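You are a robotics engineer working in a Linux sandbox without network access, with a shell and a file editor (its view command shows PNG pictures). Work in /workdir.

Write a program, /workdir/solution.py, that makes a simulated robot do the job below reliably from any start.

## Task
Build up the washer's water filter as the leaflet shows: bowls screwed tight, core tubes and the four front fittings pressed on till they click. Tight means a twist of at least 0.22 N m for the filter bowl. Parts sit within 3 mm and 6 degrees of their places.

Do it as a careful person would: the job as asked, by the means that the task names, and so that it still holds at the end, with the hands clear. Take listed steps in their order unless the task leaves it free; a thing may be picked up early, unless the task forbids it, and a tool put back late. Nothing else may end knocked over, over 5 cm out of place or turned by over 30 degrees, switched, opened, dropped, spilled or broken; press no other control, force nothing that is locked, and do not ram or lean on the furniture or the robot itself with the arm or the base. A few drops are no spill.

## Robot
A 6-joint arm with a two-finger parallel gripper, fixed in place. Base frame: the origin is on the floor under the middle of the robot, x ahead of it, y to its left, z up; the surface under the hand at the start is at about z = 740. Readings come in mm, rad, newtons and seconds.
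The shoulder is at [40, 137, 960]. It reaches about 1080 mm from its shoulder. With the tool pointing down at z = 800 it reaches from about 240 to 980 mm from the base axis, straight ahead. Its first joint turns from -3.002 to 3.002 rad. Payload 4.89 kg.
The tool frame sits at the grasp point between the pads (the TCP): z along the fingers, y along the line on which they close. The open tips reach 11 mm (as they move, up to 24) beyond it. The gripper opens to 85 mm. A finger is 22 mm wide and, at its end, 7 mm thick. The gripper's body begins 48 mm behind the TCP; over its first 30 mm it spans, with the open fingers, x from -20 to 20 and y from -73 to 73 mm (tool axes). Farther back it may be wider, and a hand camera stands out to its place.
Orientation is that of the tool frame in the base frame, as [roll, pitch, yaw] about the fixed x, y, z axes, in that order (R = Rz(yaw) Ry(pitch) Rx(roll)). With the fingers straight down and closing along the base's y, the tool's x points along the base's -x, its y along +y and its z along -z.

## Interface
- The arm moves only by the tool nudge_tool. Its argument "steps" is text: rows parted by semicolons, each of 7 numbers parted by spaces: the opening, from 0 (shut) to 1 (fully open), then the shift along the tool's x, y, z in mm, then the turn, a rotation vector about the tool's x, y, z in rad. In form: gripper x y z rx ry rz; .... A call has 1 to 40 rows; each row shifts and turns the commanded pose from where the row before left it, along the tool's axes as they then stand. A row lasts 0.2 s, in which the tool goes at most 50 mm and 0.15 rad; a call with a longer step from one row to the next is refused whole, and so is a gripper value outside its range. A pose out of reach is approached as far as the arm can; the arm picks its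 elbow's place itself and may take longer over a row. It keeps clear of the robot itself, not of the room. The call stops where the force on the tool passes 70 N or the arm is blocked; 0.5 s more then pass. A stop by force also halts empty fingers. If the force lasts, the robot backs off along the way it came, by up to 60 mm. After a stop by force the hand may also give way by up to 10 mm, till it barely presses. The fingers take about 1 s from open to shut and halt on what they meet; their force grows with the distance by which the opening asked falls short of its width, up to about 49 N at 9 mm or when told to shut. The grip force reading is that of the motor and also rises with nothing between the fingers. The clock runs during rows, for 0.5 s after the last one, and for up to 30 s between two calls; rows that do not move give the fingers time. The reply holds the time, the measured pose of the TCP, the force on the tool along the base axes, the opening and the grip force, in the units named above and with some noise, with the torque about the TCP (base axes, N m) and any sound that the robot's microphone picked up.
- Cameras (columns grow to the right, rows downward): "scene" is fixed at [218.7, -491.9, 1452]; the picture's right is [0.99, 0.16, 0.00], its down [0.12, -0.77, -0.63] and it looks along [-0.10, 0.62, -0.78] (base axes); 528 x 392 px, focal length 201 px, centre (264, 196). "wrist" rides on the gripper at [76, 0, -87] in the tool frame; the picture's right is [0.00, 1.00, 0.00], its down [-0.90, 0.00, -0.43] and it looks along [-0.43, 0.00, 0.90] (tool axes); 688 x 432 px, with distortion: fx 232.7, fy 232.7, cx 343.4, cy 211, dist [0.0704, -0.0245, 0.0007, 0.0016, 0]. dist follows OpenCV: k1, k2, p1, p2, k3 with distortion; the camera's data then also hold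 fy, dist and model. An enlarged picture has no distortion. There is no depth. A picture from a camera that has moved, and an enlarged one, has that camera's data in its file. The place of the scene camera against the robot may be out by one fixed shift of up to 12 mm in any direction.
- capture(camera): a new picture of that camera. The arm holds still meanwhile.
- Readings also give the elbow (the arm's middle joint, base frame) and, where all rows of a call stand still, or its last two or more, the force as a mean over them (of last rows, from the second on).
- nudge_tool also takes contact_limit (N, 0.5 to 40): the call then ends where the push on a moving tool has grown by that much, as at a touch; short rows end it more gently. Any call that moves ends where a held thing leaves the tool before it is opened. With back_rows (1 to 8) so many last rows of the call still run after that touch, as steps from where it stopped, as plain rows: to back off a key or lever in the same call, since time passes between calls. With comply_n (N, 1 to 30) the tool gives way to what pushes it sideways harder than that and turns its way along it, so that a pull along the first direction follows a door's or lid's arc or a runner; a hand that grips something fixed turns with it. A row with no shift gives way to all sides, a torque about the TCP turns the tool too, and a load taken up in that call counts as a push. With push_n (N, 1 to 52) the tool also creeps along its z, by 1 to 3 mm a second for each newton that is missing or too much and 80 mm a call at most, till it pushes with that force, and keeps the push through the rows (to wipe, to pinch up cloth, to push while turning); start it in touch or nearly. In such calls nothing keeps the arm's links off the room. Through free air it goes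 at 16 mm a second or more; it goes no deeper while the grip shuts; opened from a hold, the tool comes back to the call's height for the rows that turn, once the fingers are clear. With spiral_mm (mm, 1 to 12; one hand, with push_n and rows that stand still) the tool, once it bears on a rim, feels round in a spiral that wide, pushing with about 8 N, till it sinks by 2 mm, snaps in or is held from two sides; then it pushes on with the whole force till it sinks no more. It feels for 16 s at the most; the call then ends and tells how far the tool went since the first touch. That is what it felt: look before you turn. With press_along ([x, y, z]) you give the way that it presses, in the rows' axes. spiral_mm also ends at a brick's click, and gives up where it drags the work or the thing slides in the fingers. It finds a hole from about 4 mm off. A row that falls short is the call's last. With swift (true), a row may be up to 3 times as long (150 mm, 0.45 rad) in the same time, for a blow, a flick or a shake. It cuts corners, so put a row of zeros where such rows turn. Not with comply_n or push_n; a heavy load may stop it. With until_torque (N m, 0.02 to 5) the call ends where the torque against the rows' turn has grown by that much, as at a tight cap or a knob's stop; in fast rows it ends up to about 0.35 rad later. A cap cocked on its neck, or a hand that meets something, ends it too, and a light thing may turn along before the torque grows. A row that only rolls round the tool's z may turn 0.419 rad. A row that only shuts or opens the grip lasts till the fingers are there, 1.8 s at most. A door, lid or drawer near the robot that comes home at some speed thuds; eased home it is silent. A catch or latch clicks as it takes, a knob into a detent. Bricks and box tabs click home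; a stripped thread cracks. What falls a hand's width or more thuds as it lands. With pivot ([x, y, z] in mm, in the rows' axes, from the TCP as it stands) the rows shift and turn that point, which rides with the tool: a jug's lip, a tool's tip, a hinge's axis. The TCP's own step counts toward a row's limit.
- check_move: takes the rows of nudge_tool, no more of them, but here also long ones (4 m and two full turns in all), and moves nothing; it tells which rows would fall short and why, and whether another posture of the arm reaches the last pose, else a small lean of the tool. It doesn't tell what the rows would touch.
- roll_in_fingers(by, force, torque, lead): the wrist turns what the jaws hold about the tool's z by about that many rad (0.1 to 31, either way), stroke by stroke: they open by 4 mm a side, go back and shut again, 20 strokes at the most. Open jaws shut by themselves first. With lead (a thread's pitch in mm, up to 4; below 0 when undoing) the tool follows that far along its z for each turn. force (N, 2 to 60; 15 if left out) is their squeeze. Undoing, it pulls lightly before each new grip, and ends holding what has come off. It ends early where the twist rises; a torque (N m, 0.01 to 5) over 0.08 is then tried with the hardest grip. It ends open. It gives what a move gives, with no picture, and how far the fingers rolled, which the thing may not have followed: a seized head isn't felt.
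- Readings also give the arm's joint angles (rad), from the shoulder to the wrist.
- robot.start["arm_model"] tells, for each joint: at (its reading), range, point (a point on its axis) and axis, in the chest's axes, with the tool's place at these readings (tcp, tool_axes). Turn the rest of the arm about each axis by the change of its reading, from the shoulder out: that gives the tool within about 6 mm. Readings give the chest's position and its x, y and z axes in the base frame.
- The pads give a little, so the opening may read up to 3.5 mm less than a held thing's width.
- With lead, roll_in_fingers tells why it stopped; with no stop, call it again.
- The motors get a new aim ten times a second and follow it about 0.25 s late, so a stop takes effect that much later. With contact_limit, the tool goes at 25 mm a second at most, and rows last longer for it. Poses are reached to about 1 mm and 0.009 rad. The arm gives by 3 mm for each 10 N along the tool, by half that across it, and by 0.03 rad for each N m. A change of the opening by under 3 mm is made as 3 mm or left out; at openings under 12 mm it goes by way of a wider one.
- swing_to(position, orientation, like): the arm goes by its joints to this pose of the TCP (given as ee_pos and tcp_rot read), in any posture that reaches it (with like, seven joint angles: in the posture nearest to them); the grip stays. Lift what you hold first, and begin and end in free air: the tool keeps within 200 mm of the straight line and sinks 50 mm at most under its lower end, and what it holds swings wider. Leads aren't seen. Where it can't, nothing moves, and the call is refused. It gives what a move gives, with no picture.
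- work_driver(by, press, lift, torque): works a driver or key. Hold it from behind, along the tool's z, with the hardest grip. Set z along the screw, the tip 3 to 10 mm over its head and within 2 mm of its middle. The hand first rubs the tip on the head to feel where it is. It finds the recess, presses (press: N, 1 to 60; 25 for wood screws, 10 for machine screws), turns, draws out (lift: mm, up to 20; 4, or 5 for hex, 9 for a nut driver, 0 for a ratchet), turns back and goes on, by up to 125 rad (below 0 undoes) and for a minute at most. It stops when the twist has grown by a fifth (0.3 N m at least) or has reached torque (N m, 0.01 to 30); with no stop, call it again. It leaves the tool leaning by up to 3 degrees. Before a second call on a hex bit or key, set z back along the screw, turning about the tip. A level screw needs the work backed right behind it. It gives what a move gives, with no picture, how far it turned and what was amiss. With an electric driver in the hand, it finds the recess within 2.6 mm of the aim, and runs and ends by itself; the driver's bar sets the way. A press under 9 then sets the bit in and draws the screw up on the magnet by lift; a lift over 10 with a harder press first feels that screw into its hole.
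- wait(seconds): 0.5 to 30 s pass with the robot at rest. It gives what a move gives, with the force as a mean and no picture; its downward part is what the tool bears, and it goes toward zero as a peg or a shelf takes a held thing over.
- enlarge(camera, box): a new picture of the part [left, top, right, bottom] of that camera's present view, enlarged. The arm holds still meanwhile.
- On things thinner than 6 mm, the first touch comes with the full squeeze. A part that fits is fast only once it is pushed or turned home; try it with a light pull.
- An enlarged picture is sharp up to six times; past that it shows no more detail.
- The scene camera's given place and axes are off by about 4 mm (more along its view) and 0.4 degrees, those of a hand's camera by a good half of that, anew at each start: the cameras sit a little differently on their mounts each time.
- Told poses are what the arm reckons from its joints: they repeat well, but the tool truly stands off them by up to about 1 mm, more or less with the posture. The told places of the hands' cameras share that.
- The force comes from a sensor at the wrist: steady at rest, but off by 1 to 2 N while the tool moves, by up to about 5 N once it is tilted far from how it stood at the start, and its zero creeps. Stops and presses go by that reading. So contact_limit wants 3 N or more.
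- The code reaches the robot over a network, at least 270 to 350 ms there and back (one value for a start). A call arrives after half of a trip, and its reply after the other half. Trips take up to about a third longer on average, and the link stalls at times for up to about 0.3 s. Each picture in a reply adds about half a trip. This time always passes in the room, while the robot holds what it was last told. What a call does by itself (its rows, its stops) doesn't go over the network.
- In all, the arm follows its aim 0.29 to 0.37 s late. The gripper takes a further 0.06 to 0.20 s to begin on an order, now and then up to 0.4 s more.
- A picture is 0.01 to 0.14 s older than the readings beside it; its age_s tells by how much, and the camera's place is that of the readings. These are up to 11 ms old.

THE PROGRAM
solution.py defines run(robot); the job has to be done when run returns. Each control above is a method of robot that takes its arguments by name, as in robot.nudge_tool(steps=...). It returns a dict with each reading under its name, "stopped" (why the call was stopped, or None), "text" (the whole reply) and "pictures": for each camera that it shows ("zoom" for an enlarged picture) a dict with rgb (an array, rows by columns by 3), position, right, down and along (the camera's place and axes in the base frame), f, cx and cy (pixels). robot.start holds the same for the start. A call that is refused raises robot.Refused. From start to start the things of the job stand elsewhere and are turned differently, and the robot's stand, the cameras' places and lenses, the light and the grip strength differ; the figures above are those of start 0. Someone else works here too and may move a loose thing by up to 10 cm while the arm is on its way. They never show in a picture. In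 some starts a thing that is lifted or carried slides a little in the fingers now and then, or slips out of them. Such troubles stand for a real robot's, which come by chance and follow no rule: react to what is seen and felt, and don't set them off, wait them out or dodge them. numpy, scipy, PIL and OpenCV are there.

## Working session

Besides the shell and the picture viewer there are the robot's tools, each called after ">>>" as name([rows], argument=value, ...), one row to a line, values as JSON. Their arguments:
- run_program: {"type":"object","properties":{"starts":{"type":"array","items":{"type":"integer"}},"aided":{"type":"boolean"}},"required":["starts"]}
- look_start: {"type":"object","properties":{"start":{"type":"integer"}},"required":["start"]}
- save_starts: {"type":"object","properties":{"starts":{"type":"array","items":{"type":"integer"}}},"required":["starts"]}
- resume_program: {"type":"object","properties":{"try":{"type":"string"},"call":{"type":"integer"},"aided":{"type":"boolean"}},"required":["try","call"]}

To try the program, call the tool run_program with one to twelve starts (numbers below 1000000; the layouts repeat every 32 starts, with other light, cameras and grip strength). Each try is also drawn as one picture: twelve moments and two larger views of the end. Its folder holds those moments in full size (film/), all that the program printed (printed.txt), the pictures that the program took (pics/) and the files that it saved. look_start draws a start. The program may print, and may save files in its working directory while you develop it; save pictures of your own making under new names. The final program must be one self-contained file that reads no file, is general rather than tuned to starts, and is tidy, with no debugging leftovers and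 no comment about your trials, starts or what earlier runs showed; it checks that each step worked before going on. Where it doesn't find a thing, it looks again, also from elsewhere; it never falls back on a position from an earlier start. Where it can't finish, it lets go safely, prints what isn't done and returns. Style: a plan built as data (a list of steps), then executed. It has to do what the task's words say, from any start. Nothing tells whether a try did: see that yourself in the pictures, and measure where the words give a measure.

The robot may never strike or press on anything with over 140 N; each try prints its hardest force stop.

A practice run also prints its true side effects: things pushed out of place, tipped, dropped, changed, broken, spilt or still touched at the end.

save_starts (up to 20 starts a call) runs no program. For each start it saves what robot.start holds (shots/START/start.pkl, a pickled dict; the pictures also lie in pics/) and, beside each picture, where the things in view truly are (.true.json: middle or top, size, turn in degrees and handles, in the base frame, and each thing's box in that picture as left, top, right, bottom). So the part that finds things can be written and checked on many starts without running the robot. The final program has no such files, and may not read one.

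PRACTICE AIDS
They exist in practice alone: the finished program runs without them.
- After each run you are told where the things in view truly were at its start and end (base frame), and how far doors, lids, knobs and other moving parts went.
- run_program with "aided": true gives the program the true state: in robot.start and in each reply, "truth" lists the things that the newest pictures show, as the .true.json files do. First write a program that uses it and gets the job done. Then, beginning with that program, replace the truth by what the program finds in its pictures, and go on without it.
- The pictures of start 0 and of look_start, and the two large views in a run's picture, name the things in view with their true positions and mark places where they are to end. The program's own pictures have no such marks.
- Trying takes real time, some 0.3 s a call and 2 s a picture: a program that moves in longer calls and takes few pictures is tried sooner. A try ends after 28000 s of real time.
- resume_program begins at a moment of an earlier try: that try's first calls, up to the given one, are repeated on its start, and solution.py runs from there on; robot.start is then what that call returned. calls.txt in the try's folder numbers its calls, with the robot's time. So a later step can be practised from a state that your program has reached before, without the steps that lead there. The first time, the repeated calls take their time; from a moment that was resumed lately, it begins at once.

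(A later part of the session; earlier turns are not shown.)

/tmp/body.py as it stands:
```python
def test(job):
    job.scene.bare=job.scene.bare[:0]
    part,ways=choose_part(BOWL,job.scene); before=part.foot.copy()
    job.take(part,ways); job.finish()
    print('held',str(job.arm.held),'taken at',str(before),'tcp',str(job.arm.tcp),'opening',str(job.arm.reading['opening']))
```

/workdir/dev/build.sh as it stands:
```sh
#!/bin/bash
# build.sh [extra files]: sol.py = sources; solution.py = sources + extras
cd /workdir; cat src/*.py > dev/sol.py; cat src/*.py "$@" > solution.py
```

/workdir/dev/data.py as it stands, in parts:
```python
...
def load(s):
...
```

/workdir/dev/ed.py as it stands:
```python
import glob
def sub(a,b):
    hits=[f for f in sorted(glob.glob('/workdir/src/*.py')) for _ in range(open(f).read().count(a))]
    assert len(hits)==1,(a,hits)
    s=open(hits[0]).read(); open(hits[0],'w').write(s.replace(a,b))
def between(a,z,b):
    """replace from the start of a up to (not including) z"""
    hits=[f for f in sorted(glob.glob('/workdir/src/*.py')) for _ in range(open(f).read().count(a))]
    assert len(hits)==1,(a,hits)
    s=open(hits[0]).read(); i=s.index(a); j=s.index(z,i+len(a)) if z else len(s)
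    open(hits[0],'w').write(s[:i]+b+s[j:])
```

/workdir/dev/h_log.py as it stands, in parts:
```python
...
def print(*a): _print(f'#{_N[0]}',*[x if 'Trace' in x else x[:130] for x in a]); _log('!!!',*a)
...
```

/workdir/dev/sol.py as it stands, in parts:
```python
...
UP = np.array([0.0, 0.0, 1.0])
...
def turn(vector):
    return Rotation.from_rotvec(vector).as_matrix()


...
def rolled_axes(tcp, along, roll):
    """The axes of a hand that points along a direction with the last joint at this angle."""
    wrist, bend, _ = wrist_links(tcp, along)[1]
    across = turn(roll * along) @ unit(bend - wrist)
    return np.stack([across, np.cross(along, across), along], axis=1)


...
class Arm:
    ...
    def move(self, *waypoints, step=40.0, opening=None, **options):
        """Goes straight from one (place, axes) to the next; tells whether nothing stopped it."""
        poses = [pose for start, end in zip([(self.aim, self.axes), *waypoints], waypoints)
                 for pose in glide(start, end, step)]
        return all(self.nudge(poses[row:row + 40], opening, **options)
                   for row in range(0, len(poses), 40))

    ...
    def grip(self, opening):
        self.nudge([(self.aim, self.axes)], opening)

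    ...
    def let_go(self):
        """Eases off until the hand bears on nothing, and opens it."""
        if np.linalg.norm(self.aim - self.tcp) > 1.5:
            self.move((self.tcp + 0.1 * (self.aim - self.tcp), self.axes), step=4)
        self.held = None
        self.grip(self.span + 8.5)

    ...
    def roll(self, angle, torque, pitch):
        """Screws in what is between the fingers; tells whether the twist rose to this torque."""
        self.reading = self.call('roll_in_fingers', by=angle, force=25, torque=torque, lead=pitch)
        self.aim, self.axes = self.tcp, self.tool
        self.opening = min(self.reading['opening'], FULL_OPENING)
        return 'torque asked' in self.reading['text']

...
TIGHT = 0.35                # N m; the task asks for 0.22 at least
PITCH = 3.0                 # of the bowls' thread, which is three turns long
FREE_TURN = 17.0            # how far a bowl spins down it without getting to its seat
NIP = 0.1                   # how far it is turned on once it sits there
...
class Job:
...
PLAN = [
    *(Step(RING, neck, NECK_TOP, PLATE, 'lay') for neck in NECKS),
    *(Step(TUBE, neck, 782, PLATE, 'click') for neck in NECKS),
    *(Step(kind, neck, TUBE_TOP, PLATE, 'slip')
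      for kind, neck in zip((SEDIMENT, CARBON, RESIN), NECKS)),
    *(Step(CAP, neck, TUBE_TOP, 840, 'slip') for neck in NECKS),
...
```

View /tmp/v.png

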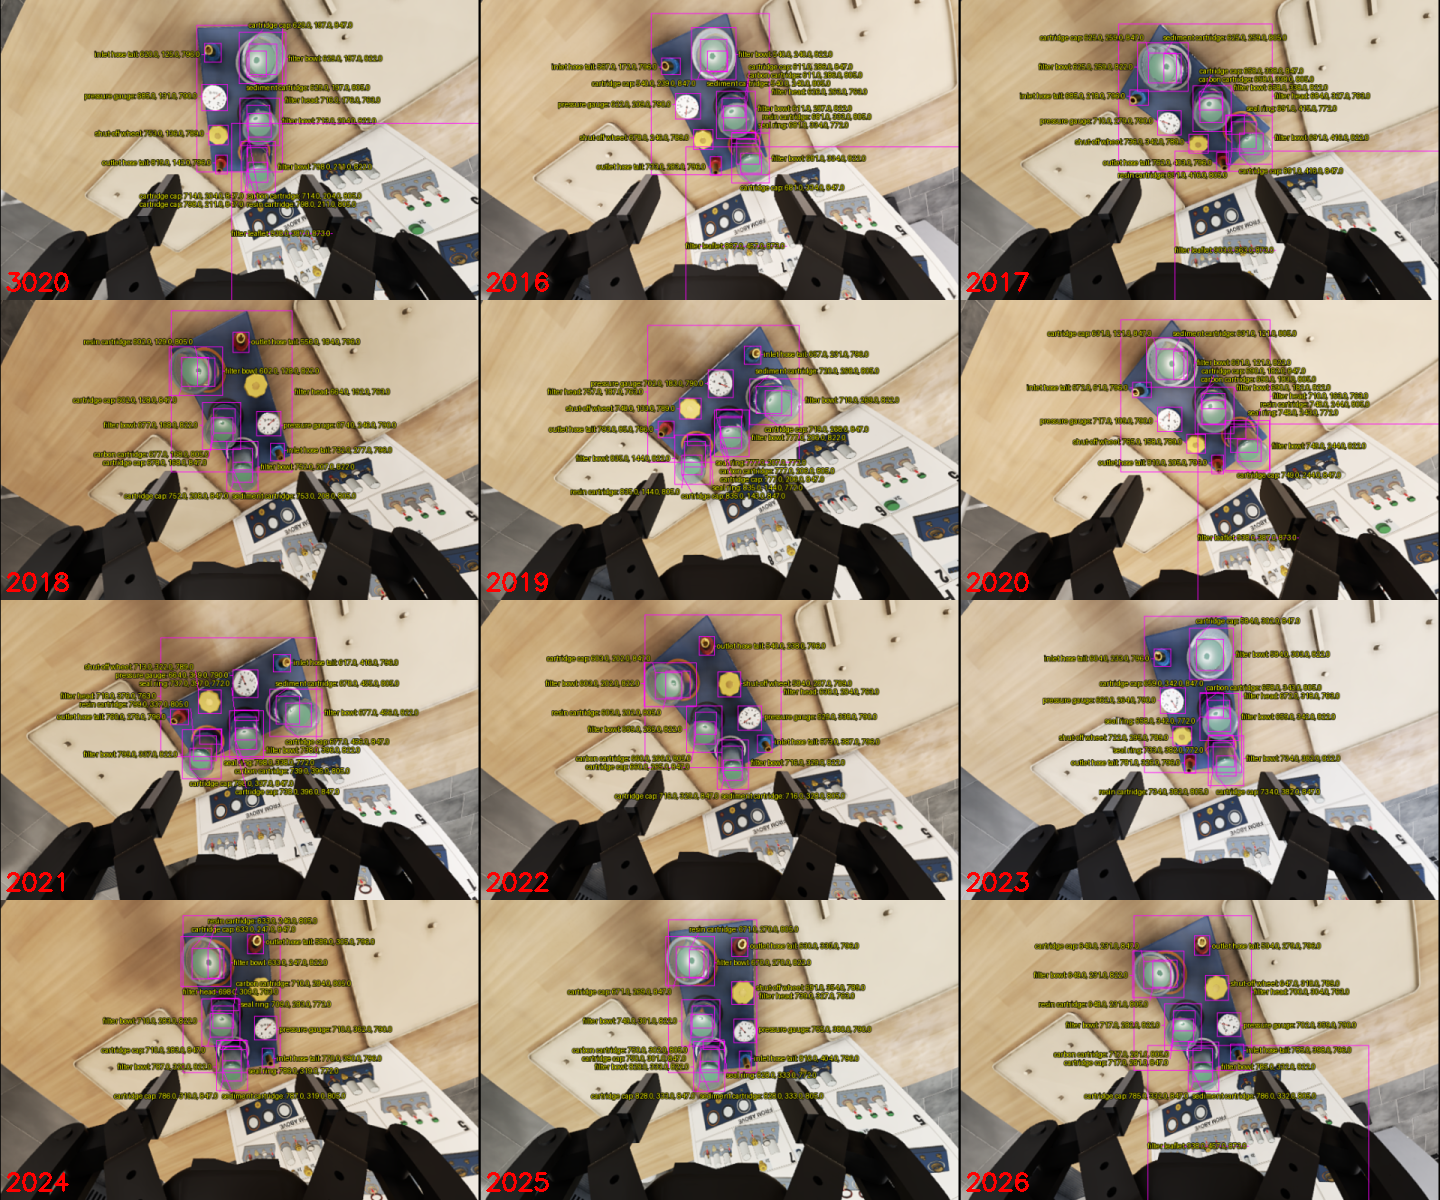

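View /workdir/runs/057_start2018/film.png

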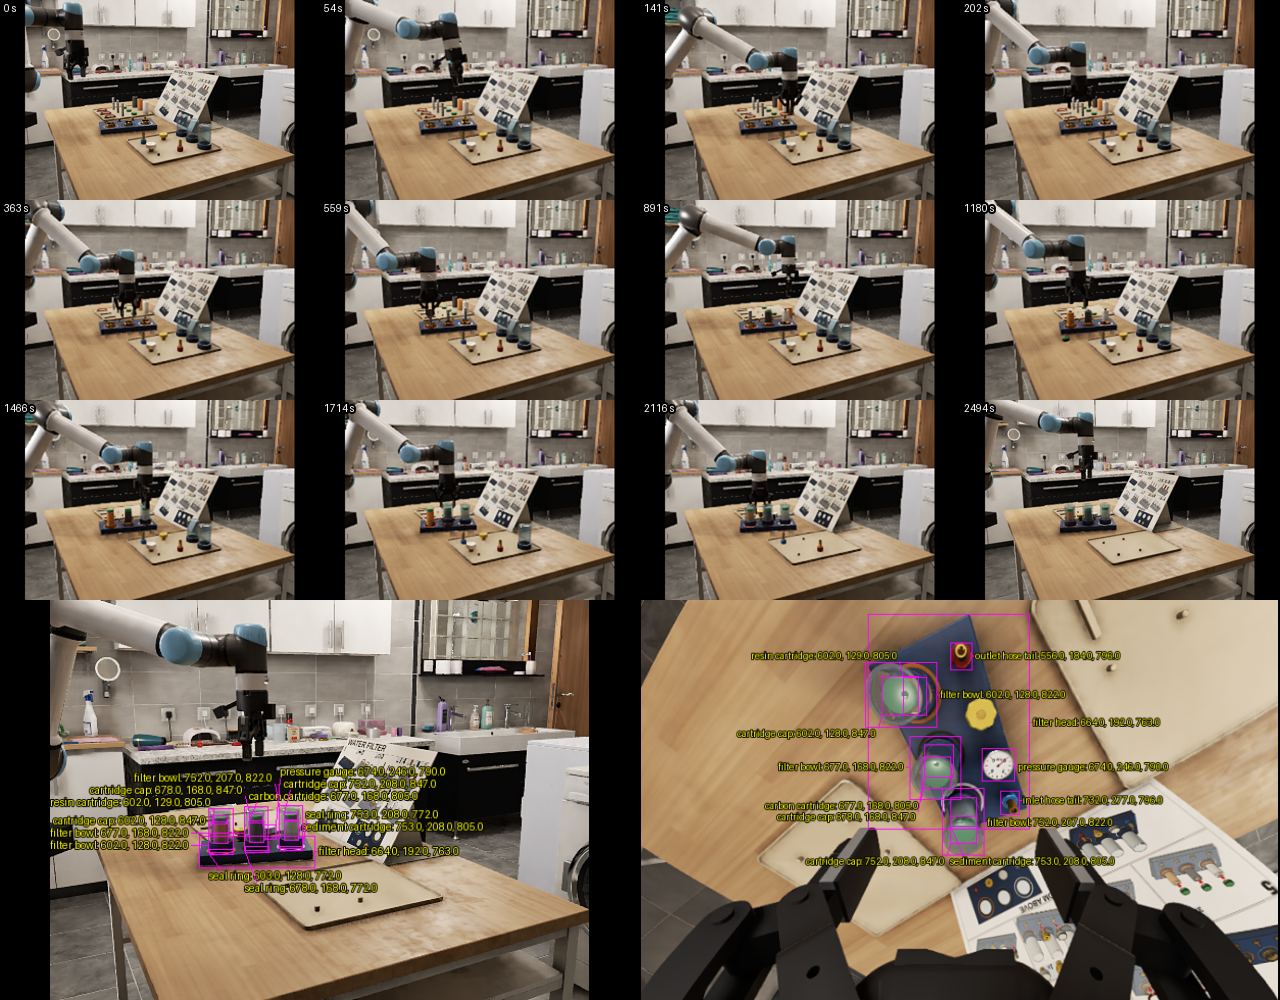

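```bash
cd /workdir; awk '$2>1380 && $2<1720' runs/057_start2018/calls.txt | awk '{printf "%s:%s:%s ", $1,$2,substr($4,1,4)} END{print ""}'; grep -n roll runs/057_start2018/calls.txt; echo; grep -n roll runs/057_start2024/calls.txt; ls runs/057_start2018/pics | head; ls runs/057_start2018/pics | wc -l; cat runs/057_start2018/pics/$(ls runs/057_start2018/pics | grep zoom.json | head -1)
```

```text
679:1380.3:nudg 680:1380.7:enla 681:1382.1:nudg 682:1384.4:nudg 683:1386.2:nudg 684:1389.9:nudg 685:1390.2:enla 686:1390.8:enla 687:1393.6:nudg 688:1394.8:nudg 689:1397.2:nudg 690:1401.4:nudg 691:1403.5:nudg 692:1405.3:nudg 693:1465.7:roll 694:1467.1:nudg 695:1474.3:nudg 696:1476.8:nudg 697:1485.8:nudg 698:1494.9:nudg 699:1503.9:nudg 700:1505.1:nudg 701:1506.3:nudg 702:1508.3:nudg 703:1534.8:roll 704:1536.7:nudg 705:1539.6:nudg 706:1539.9:enla 707:1542.0:nudg 708:1545.0:nudg 709:1545.3:enla 710:1545.9:enla 711:1546.9:enla 712:1550.4:nudg 713:1550.8:enla 714:1551.4:enla 715:1556.2:nudg 716:1556.5:enla 717:1559.1:nudg 718:1559.4:enla 719:1562.0:nudg 720:1562.3:enla 721:1564.9:nudg 722:1565.3:enla 723:1567.8:nudg 724:1568.1:enla 725:1570.7:nudg 726:1571.0:enla 727:1573.6:nudg 728:1573.9:enla 729:1576.5:nudg 730:1576.8:enla 731:1579.4:nudg 732:1579.7:enla 733:1582.3:nudg 734:1582.6:enla 735:1585.2:nudg 736:1586.9:nudg 737:1587.2:enla 738:1590.0:nudg 739:1590.3:enla 740:1592.9:nudg 741:1593.2:enla 742:1595.7:nudg 743:1596.1:enla 744:1598.6:nudg 745:1600.2:nudg 746:1600.5:enla 747:1603.1:nudg 748:1603.4:enla 749:1606.0:nudg 750:1606.3:enla 751:1618.7:nudg 752:1622.3:nudg 753:1624.8:nudg 754:1627.0:nudg 755:1641.3:roll 756:1643.3:nudg 757:1645.1:nudg 758:1645.4:enla 759:1646.0:enla 760:1649.7:nudg 761:1650.0:enla 762:1653.0:nudg 763:1653.3:enla 764:1654.7:nudg 765:1658.3:nudg 766:1658.6:enla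 767:1660.0:nudg 768:1662.5:nudg 769:1664.3:nudg 770:1669.4:nudg 771:1674.3:nudg 772:1675.9:nudg 773:1677.9:nudg 774:1679.9:nudg 775:1681.9:nudg 776:1682.2:enla 777:1685.7:nudg 778:1686.0:enla 779:1687.5:nudg 780:1691.0:nudg 781:1691.4:enla 782:1692.8:nudg 783:1695.3:nudg 784:1697.1:nudg 785:1701.2:nudg 786:1701.6:enla 787:1702.1:enla 788:1704.7:nudg 789:1707.1:nudg 790:1711.3:nudg 791:1713.6:nudg 792:1715.0:nudg 
693:693 1465.7 s roll_in_fingers
703:703 1534.8 s roll_in_fingers
755:755 1641.3 s roll_in_fingers
793:793 1786.5 s roll_in_fingers
801:801 1832.7 s roll_in_fingers
840:840 1981.0 s roll_in_fingers
848:848 2026.2 s roll_in_fingers

641:641 1350.1 s roll_in_fingers
650:650 1397.3 s roll_in_fingers
778:778 1752.8 s roll_in_fingers
787:787 1800.0 s roll_in_fingers
826:826 1947.3 s roll_in_fingers
834:834 1992.1 s roll_in_fingers
000_scene.json
000_scene.png
000_wrist.json
000_wrist.png
002_zoom.json
002_zoom.png
005_zoom.json
005_zoom.png
007_zoom.json
007_zoom.png
712
{"position": [589.1, 224.5, 1136.9], "right": [-0.3865, 0.9223, 0.0011], "down": [0.8316, 0.348, 0.4328], "along": [0.3989, 0.1682, -0.9014], "f": 308.9, "cx": 346.0, "cy": 270.2, "age_s": 0.033}
```

```bash
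cd /workdir; cat > dev/replain.py <<'E'
"""replain.py run body.py : like resume.py for a run without a log; the camera is rebuilt from its pictures"""
import sys,json,glob,pickle,base64,zlib,subprocess; sys.path.insert(0,'/workdir/dev')
run,body=sys.argv[1:3]; subprocess.run(['/workdir/dev/build.sh','dev/h_log.py'])
from data import *
d=f'/workdir/runs/{run}/'; p=json.load(open(d+'pics/000_wrist.json')); print({k:v for k,v in p.items()})
E
python dev/replain.py 057_start2018 x; cat /tmp/t_spot.py | head -30; head -3 runs/057_start2018/calls.txt; cat runs/057_start2018/pics/000_scene.json | head -c 600
```

```text
import sys,glob,json; sys.path.insert(0,'/workdir/dev')
from data import *
def first_view(d,k=0):
    """the k-th enlarged picture of a run, with the pose taken from its camera data"""
    j0=json.load(open(d+'/pics/000_wrist.json')); f=sorted(glob.glob(d+'/pics/*_zoom.png'))[k]
    cam=Camera(pickle.load(open('/workdir/shots/0/start.pkl','rb')))
    p=json.load(open(f[:-3]+'json')); p['rgb']=cv2.imread(f)[...,::-1]
    tcp=np.array(p['position'])-cam.told(p)@cam.offset
    v=View(cam,p,{'ee_pos':tcp,'opening':85}); v.raw=p['rgb']; return v
if __name__=='__main__':
  for d in sorted(glob.glob('/workdir/runs/048_*')+glob.glob('/workdir/runs/036_*')):
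    v=first_view(d); pose,score=spot_head(v)
    pts=on_pose(pose,[(x,-20+y,PLATE) for x in(-120,-42,42,120) for y in (0,5,10)]); c=v.sample(v.project(pts)); m=np.median(c,0)
    print(d[-9:],pose[:2],round(np.degrees(pose[2])),round(float(score),2),'plate',m.round(),round(float((m[2]-m[0])/(m.sum()+30)),3),'image',np.median(v.image.reshape(-1,3),0).round(),flush=True)
1 2.9 s nudge_tool
2 3.2 s enlarge
3 9.1 s nudge_tool
{"position": [1223.2, -1019.8, 1166.8], "right": [0.9527, 0.3038, 0.0], "down": [0.0647, -0.2028, -0.9771], "along": [-0.2968, 0.9309, -0.2128], "f": 538.5, "cx": 264.0, "cy": 196.0, "age_s": 0.046}Traceback (most recent call last):
  File "/workdir/dev/replain.py", line 5, in <module>
    d=f'/workdir/runs/{run}/'; p=json.load(open(d+'pics/000_wrist.json')); print({k:v for k,v in p.items()})
                                           ~~~~^^^^^^^^^^^^^^^^^^^^^^^^^
FileNotFoundError: [Errno 2] No such file or directory: '/workdir/runs/<function run at 0x7f9783950180>/pics/000_wrist.json'
```

```bash
cd /workdir; rm dev/replain.py; cat > /tmp/p.py <<'E'

class Camera:
    def __init__(s,start): pass
def run(robot):
    job=Job(robot,PLAN); arm=job.arm; arm.span=50.6; lead=PITCH/(2*np.pi)
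    def show(tag,look=True):
        r=arm.reading; ex=[l for l in r['text'].split('\n') if l.split(':')[0] not in ('t','ee_pos','tcp_rot','ft_force','wrist_torque','opening','grasp_force','joint angles','elbow','chest position','chest axes',"joints allow a turn about the tool's z of")]
        T=robot.capture(camera='scene').get('truth',[]); h=[(t['centre'],t.get('turn')) for t in T if t['name']=='filter head']; b=[(t['centre'],t.get('turn')) for t in T if t['name']=='filter bowl' and t['centre'][2]>810]
        print(tag,r['ee_pos'],'F',r['ft_force'],'M',r['wrist_torque'],'o',r['opening'],h,b,' | '.join(ex)[:260])
    show('start')
    print(arm.roll(FREE_TURN,TIGHT,PITCH)); show('roll')
    for k in range(3):
        arm.let_go(); arm.move((arm.aim,rolled_axes(arm.aim,-UP,-1.5))); arm.grip(0)
        free=arm.move((arm.aim-3*lead*UP,rolled_axes(arm.aim,-UP,1.5)),step=0.025*lead,until_torque=0.3); show(f'sweep {k} free {free}')
        if not free: break
    arm.move((arm.aim, arm.axes @ turn(NIP * UP))); show('nip')
    arm.let_go(); print(arm.roll(FREE_TURN,TIGHT,PITCH)); show('confirm')
E
dev/build.sh /tmp/p.py; python - <<'E'
import json,glob
print(json.load(open(glob.glob('/workdir/shots/0/pics/*scene*.true.json')[0]))[0] if glob.glob('/workdir/shots/0/pics/*scene*.true.json') else glob.glob('/workdir/shots/0/*/*'))
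E
```

```text
Traceback (most recent call last):
  File "<stdin>", line 2, in <module>
KeyError: 0
```

```bash
cd /workdir; head -c 500 $(ls shots/0/pics/*scene*.true.json | head -1)
```

```text
{"time_s": 0.0, "things": [{"name": "filter head", "centre": [626.0, 263.0, 763.0], "size": [274.0, 139.0, 46.0], "yaw": 34.0, "tilt": 0, "foot_top_z": [740.0, 786.0], "box": [339, 156, 405, 195]}, {"name": "seal ring", "centre": [339.0, 481.0, 755.0], "size": [56.0, 56.0, 4.0], "yaw": -45.0, "tilt": 0, "foot_top_z": [753.0, 757.0]}, {"name": "sediment cartridge", "centre": [615.0, 516.0, 780.0], "size": [34.0, 34.0, 70.0], "yaw": -45.0, "tilt": 0, "foot_top_z": [745.0, 815.0], "box": [358, 131,
```

```bash
cd /workdir; sed -i "s/t.get('turn')/t['yaw']/g" /tmp/p.py; dev/build.sh /tmp/p.py
```

```text
(no output)
```

>>> resume_program(try="057_start2018", call=692, aided=true)

```text
start 2018: the program ran to its end; ended at 1554 s after 22 calls; force stops 0; side effects: none; picture: runs/058_start2018/film.png
truly, at the start (base frame, mm): filter head middle [668.0, 180.0, 763.0], turned -146.0 degrees; seal ring middle [374.0, 445.0, 755.0], turned -45.0 degrees; sediment cartridge middle [651.0, 481.0, 780.0], turned -45.0 degrees; cartridge cap middle [477.0, 548.0, 752.0], turned -45.0 degrees; seal ring middle [435.0, 385.0, 755.0], turned -45.0 degrees; carbon cartridge middle [530.0, 601.0, 780.0], turned -45.0 degrees; cartridge cap middle [537.0, 488.0, 752.0], turned -45.0 degrees; seal ring middle [495.0, 325.0, 755.0], turned -45.0 degrees; resin cartridge middle [590.0, 541.0, 780.0], turned -45.0 degrees; cartridge cap middle [598.0, 428.0, 752.0], turned -45.0 degrees; core tube middle [428.0, 498.0, 784.0], turned -45.0 degrees; filter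 bowl middle [951.0, 159.0, 793.0], turned -45.0 degrees; core tube middle [488.0, 438.0, 784.0], turned -45.0 degrees; filter bowl middle [1011.0, 99.0, 793.0], turned -45.0 degrees; core tube middle [548.0, 378.0, 784.0], turned -45.0 degrees; filter bowl middle [1071.0, 39.0, 793.0], turned -45.0 degrees
truly, at the end (base frame, mm): filter head middle [668.0, 181.0, 763.0], turned -146.0 degrees; seal ring middle [614.0, 111.0, 772.0], turned -142.0 degrees; sediment cartridge middle [754.0, 206.0, 805.0], turned -112.0 degrees; cartridge cap middle [613.0, 111.0, 847.0], turned -143.0 degrees; seal ring middle [754.0, 206.0, 772.0], turned -141.0 degrees; carbon cartridge middle [683.0, 159.0, 805.0], turned -142.0 degrees; cartridge cap middle [754.0, 206.0, 847.0], turned -129.0 degrees; seal ring middle [684.0, 158.0, 772.0], turned 115.0 degrees; resin cartridge middle [613.0, 111.0, 805.0], turned 112.0 degrees; cartridge cap middle [684.0, 158.0, 847.0], turned -131.0 degrees; filter bowl middle [754.0, 206.0, 822.0], turned -104.0 degrees; filter bowl middle [1011.0, 99.0, 793.0], turned -45.0 degrees; filter bowl middle [1071.0, 39.0, 793.0], turned -45.0 degrees; inlet hose tail middle [820.0, 7.0, 767.0], turned -45.0 degrees; outlet hose tail middle [986.0, -25.0, 767.0], turned -45.0 degrees; pressure gauge middle [879.0, -63.0, 761.0], turned -35.0 degrees
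start [754.1, 205.3, 872.1] F [-1.1, -1.6, -0.1] M [0.21, -0.13, -0.01] o 59.7 [([668.0, 181.0, 763.0], -146.0)] [([754.0, 205.0, 831.0], -100.0)] mean force: [-0.94, -1.56, -0.16]
False
roll [754.3, 205.6, 867.9] F [-0.7, -1.3, 0.0] M [0.15, -0.08, 0.0] o 73.6 [([668.0, 181.0, 763.0], -146.0)] [([754.0, 205.0, 825.0], 170.0)] mean force: [-0.53, -1.12, 0.08] | fingers rolled: 14.137 | strokes: 6
sweep 0 free True [753.8, 206.3, 866.3] F [-0.4, -1.6, -5.0] M [0.28, -0.18, 0.04] o 49.5 [([668.0, 181.0, 763.0], -146.0)] [([754.0, 206.0, 823.0], -2.0)] 
sweep 1 free False [753.7, 206.2, 867.2] F [-1.5, -1.2, 1.0] M [0.08, 0.17, -0.49] o 50.8 [([668.0, 181.0, 763.0], -146.0)] [([754.0, 206.0, 822.0], -105.0)] stopped in row 35: the torque grew by the amount asked; the commanded pose is now the measured one
nip [753.8, 206.2, 867.1] F [-0.9, -1.5, -0.3] M [0.06, -0.08, 1.17] o 50.8 [([668.0, 181.0, 763.0], -146.0)] [([754.0, 206.0, 822.0], -108.0)] 
True
confirm [753.6, 206.3, 867.5] F [0.1, -1.5, 0.2] M [0.2, 0.02, 0.01] o 75.2 [([668.0, 181.0, 763.0], -146.0)] [([754.0, 206.0, 822.0], -104.0)] mean force: [-0.05, -1.57, 0.25] | fingers rolled: 0.0 | strokes: 2 | stopped: the twist at the wrist rose to the torque asked for
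```

```bash
cd /workdir/dev; python - <<'E'
from ed import *
between('''        arm.let_go()
        arm.move((arm.aim, rolled_axes(arm.aim, -UP, -1.5)))''','''        arm.move((arm.aim, arm.axes @ turn(NIP * UP)))''','''        for _ in range(3):
            arm.let_go()
            arm.move((arm.aim, rolled_axes(arm.aim, -UP, -1.5)))
            arm.grip(0)
            if not arm.move((arm.aim - 3 * lead * UP, rolled_axes(arm.aim, -UP, 1.5)),
                            step=0.025 * lead, until_torque=0.3):
                break
''')
E
cd ..; dev/build.sh; grep -n -A22 "def screw" solution.py; awk '$1>650 && $1<780' runs/057_start2024/calls.txt | awk '{printf "%s:%s:%s ", $1,$2,substr($4,1,4)} END{print ""}'
```

```text
1664:    def screw(self):
1665-        """Turns the bowl between the fingers down its thread; tells whether it got tight.
1666-
1667-        It is eased onto its seat: running into that at speed would drag the head round."""
1668-        arm, lead = self.arm, PITCH / (2 * np.pi)
1669-        if arm.roll(FREE_TURN, TIGHT, PITCH):
1670-            return True
1671-        for _ in range(3):
1672-            arm.let_go()
1673-            arm.move((arm.aim, rolled_axes(arm.aim, -UP, -1.5)))
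1674-            arm.grip(0)
1675-            if not arm.move((arm.aim - 3 * lead * UP, rolled_axes(arm.aim, -UP, 1.5)),
1676-                            step=0.025 * lead, until_torque=0.3):
1677-                break
1678-        arm.move((arm.aim, arm.axes @ turn(NIP * UP)))
1679-        arm.let_go()
1680-        return any(arm.roll(FREE_TURN, TIGHT, PITCH) for _ in range(2))
1681-
1682-    def fasten(self, step):
1683-        """Fastens the held part and leaves it; tells whether the fastening was felt to take."""
1684-        arm, fast = self.arm, True
1685-        if step.fastening == 'click':
1686-            self.press(HARDEST_PUSH, depth=8)
651:1399.3:nudg 652:1402.2:nudg 653:1402.5:enla 654:1403.1:enla 655:1407.0:nudg 656:1407.3:enla 657:1410.4:nudg 658:1410.7:enla 659:1412.2:nudg 660:1415.8:nudg 661:1416.2:enla 662:1417.6:nudg 663:1420.1:nudg 664:1421.8:nudg 665:1427.0:nudg 666:1430.6:nudg 667:1432.0:nudg 668:1434.0:nudg 669:1435.8:nudg 670:1438.0:nudg 671:1438.4:enla 672:1441.5:nudg 673:1441.8:enla 674:1443.2:nudg 675:1446.8:nudg 676:1447.2:enla 677:1448.6:nudg 678:1451.0:nudg 679:1452.8:nudg 680:1456.8:nudg 681:1457.2:enla 682:1457.9:enla 683:1460.5:nudg 684:1461.7:nudg 685:1464.1:nudg 686:1468.3:nudg 687:1470.2:nudg 688:1471.9:nudg 689:1477.0:nudg 690:1477.4:enla 691:1478.0:enla 692:1479.9:nudg 693:1481.1:nudg 694:1483.3:nudg 695:1487.5:nudg 696:1489.2:nudg 697:1491.0:nudg 698:1496.7:nudg 699:1498.2:nudg 700:1500.0:nudg 701:1505.0:nudg 702:1509.7:nudg 703:1511.3:nudg 704:1513.3:nudg 705:1515.0:nudg 706:1517.5:nudg 707:1517.8:enla 708:1521.7:nudg 709:1522.1:enla 710:1522.7:enla 711:1524.8:nudg 712:1525.2:enla 713:1525.8:enla 714:1528.1:nudg 715:1528.5:enla 716:1529.2:enla 717:1534.5:nudg 718:1534.8:enla 719:1537.4:nudg 720:1537.7:enla 721:1540.4:nudg 722:1540.7:enla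 723:1543.4:nudg 724:1543.7:enla 725:1546.3:nudg 726:1546.6:enla 727:1549.2:nudg 728:1549.5:enla 729:1552.1:nudg 730:1552.5:enla 731:1555.1:nudg 732:1555.4:enla 733:1557.9:nudg 734:1558.3:enla 735:1560.8:nudg 736:1561.2:enla 737:1563.7:nudg 738:1564.1:enla 739:1566.9:nudg 740:1567.2:enla 741:1569.8:nudg 742:1570.1:enla 743:1572.8:nudg 744:1573.2:enla 745:1575.8:nudg 746:1576.1:enla 747:1578.7:nudg 748:1579.0:enla 749:1581.6:nudg 750:1582.0:enla 751:1616.1:nudg 752:1616.5:enla 753:1619.9:nudg 754:1620.2:enla 755:1623.6:nudg 756:1624.0:enla 757:1627.3:nudg 758:1627.7:enla 759:1647.8:nudg 760:1648.1:enla 761:1651.6:nudg 762:1651.9:enla 763:1653.3:nudg 764:1656.9:nudg 765:1657.3:enla 766:1658.7:nudg 767:1661.2:nudg 768:1663.0:nudg 769:1667.2:nudg 770:1667.5:enla 771:1668.2:enla 772:1670.8:nudg 773:1672.0:nudg 774:1674.4:nudg 775:1678.6:nudg 776:1680.9:nudg 777:1682.5:nudg 778:1752.8:roll 779:1754.4:nudg 
```

```bash
cd /workdir; python - <<'E'
import cv2,numpy as np
ims=[]
for n in (681,682,690,691,709,710,770,771):
    im=cv2.imread(f'/workdir/runs/057_start2024/pics/{n}_zoom.png'); im=cv2.resize(im,(400,252),interpolation=cv2.INTER_AREA); cv2.putText(im,str(n),(5,245),0,.7,(0,0,255),2); ims.append(im)
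cv2.imwrite('/tmp/v.png',np.vstack([np.hstack(ims[i:i+4]) for i in (0,4)]))
E
diff /tmp/final_057.py solution.py
```

```text
1671,1675c1671,1677
<         arm.let_go()
<         arm.move((arm.aim, rolled_axes(arm.aim, -UP, -1.5)))
<         arm.grip(0)
<         arm.move((arm.aim - 3 * lead * UP, rolled_axes(arm.aim, -UP, 1.5)), step=0.025 * lead,
<                  until_torque=0.3)
---
>         for _ in range(3):
>             arm.let_go()
>             arm.move((arm.aim, rolled_axes(arm.aim, -UP, -1.5)))
>             arm.grip(0)
>             if not arm.move((arm.aim - 3 * lead * UP, rolled_axes(arm.aim, -UP, 1.5)),
>                             step=0.025 * lead, until_torque=0.3):
>                 break[ WARN:0@0.007] global loadsave.cpp:275 findDecoder imread_('/workdir/runs/057_start2024/pics/681_zoom.png'): can't open/read file: check file path/integrity
Traceback (most recent call last):
  File "<stdin>", line 4, in <module>
cv2.error: OpenCV(4.12.0) /io/opencv/modules/imgproc/src/resize.cpp:4208: error: (-215:Assertion failed) !ssize.empty() in function 'resize'
```

View /tmp/v.png

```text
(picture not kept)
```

```bash
cd /workdir; cp solution.py /tmp/final_059.py; rm -rf /tmp/src_bak059; cp -r src /tmp/src_bak059; awk 'length>100' solution.py | wc -l; python -c "import solution"; python - <<'E'
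import cv2,numpy as np,glob
d='/workdir/runs/057_start2024/'
fs=sorted(glob.glob(d+'pics/*_zoom.png'),key=lambda f:int(f.split('/')[-1].split('_')[0]))
looks=[int(l.split()[0]) for l in open(d+'calls.txt') if 'enlarge' in l]; print(len(fs),len(looks))
F=dict(zip(looks,fs)); ims=[]
for n in (681,682,690,691,709,710,770,771):
    im=cv2.resize(cv2.imread(F[n]),(400,252),interpolation=cv2.INTER_AREA); cv2.putText(im,str(n),(5,245),0,.7,(0,0,255),2); ims.append(im)
cv2.imwrite('/tmp/v2024.png',np.vstack([np.hstack(ims[i:i+4]) for i in (0,4)]))
E
```

```text
0
308 308
```

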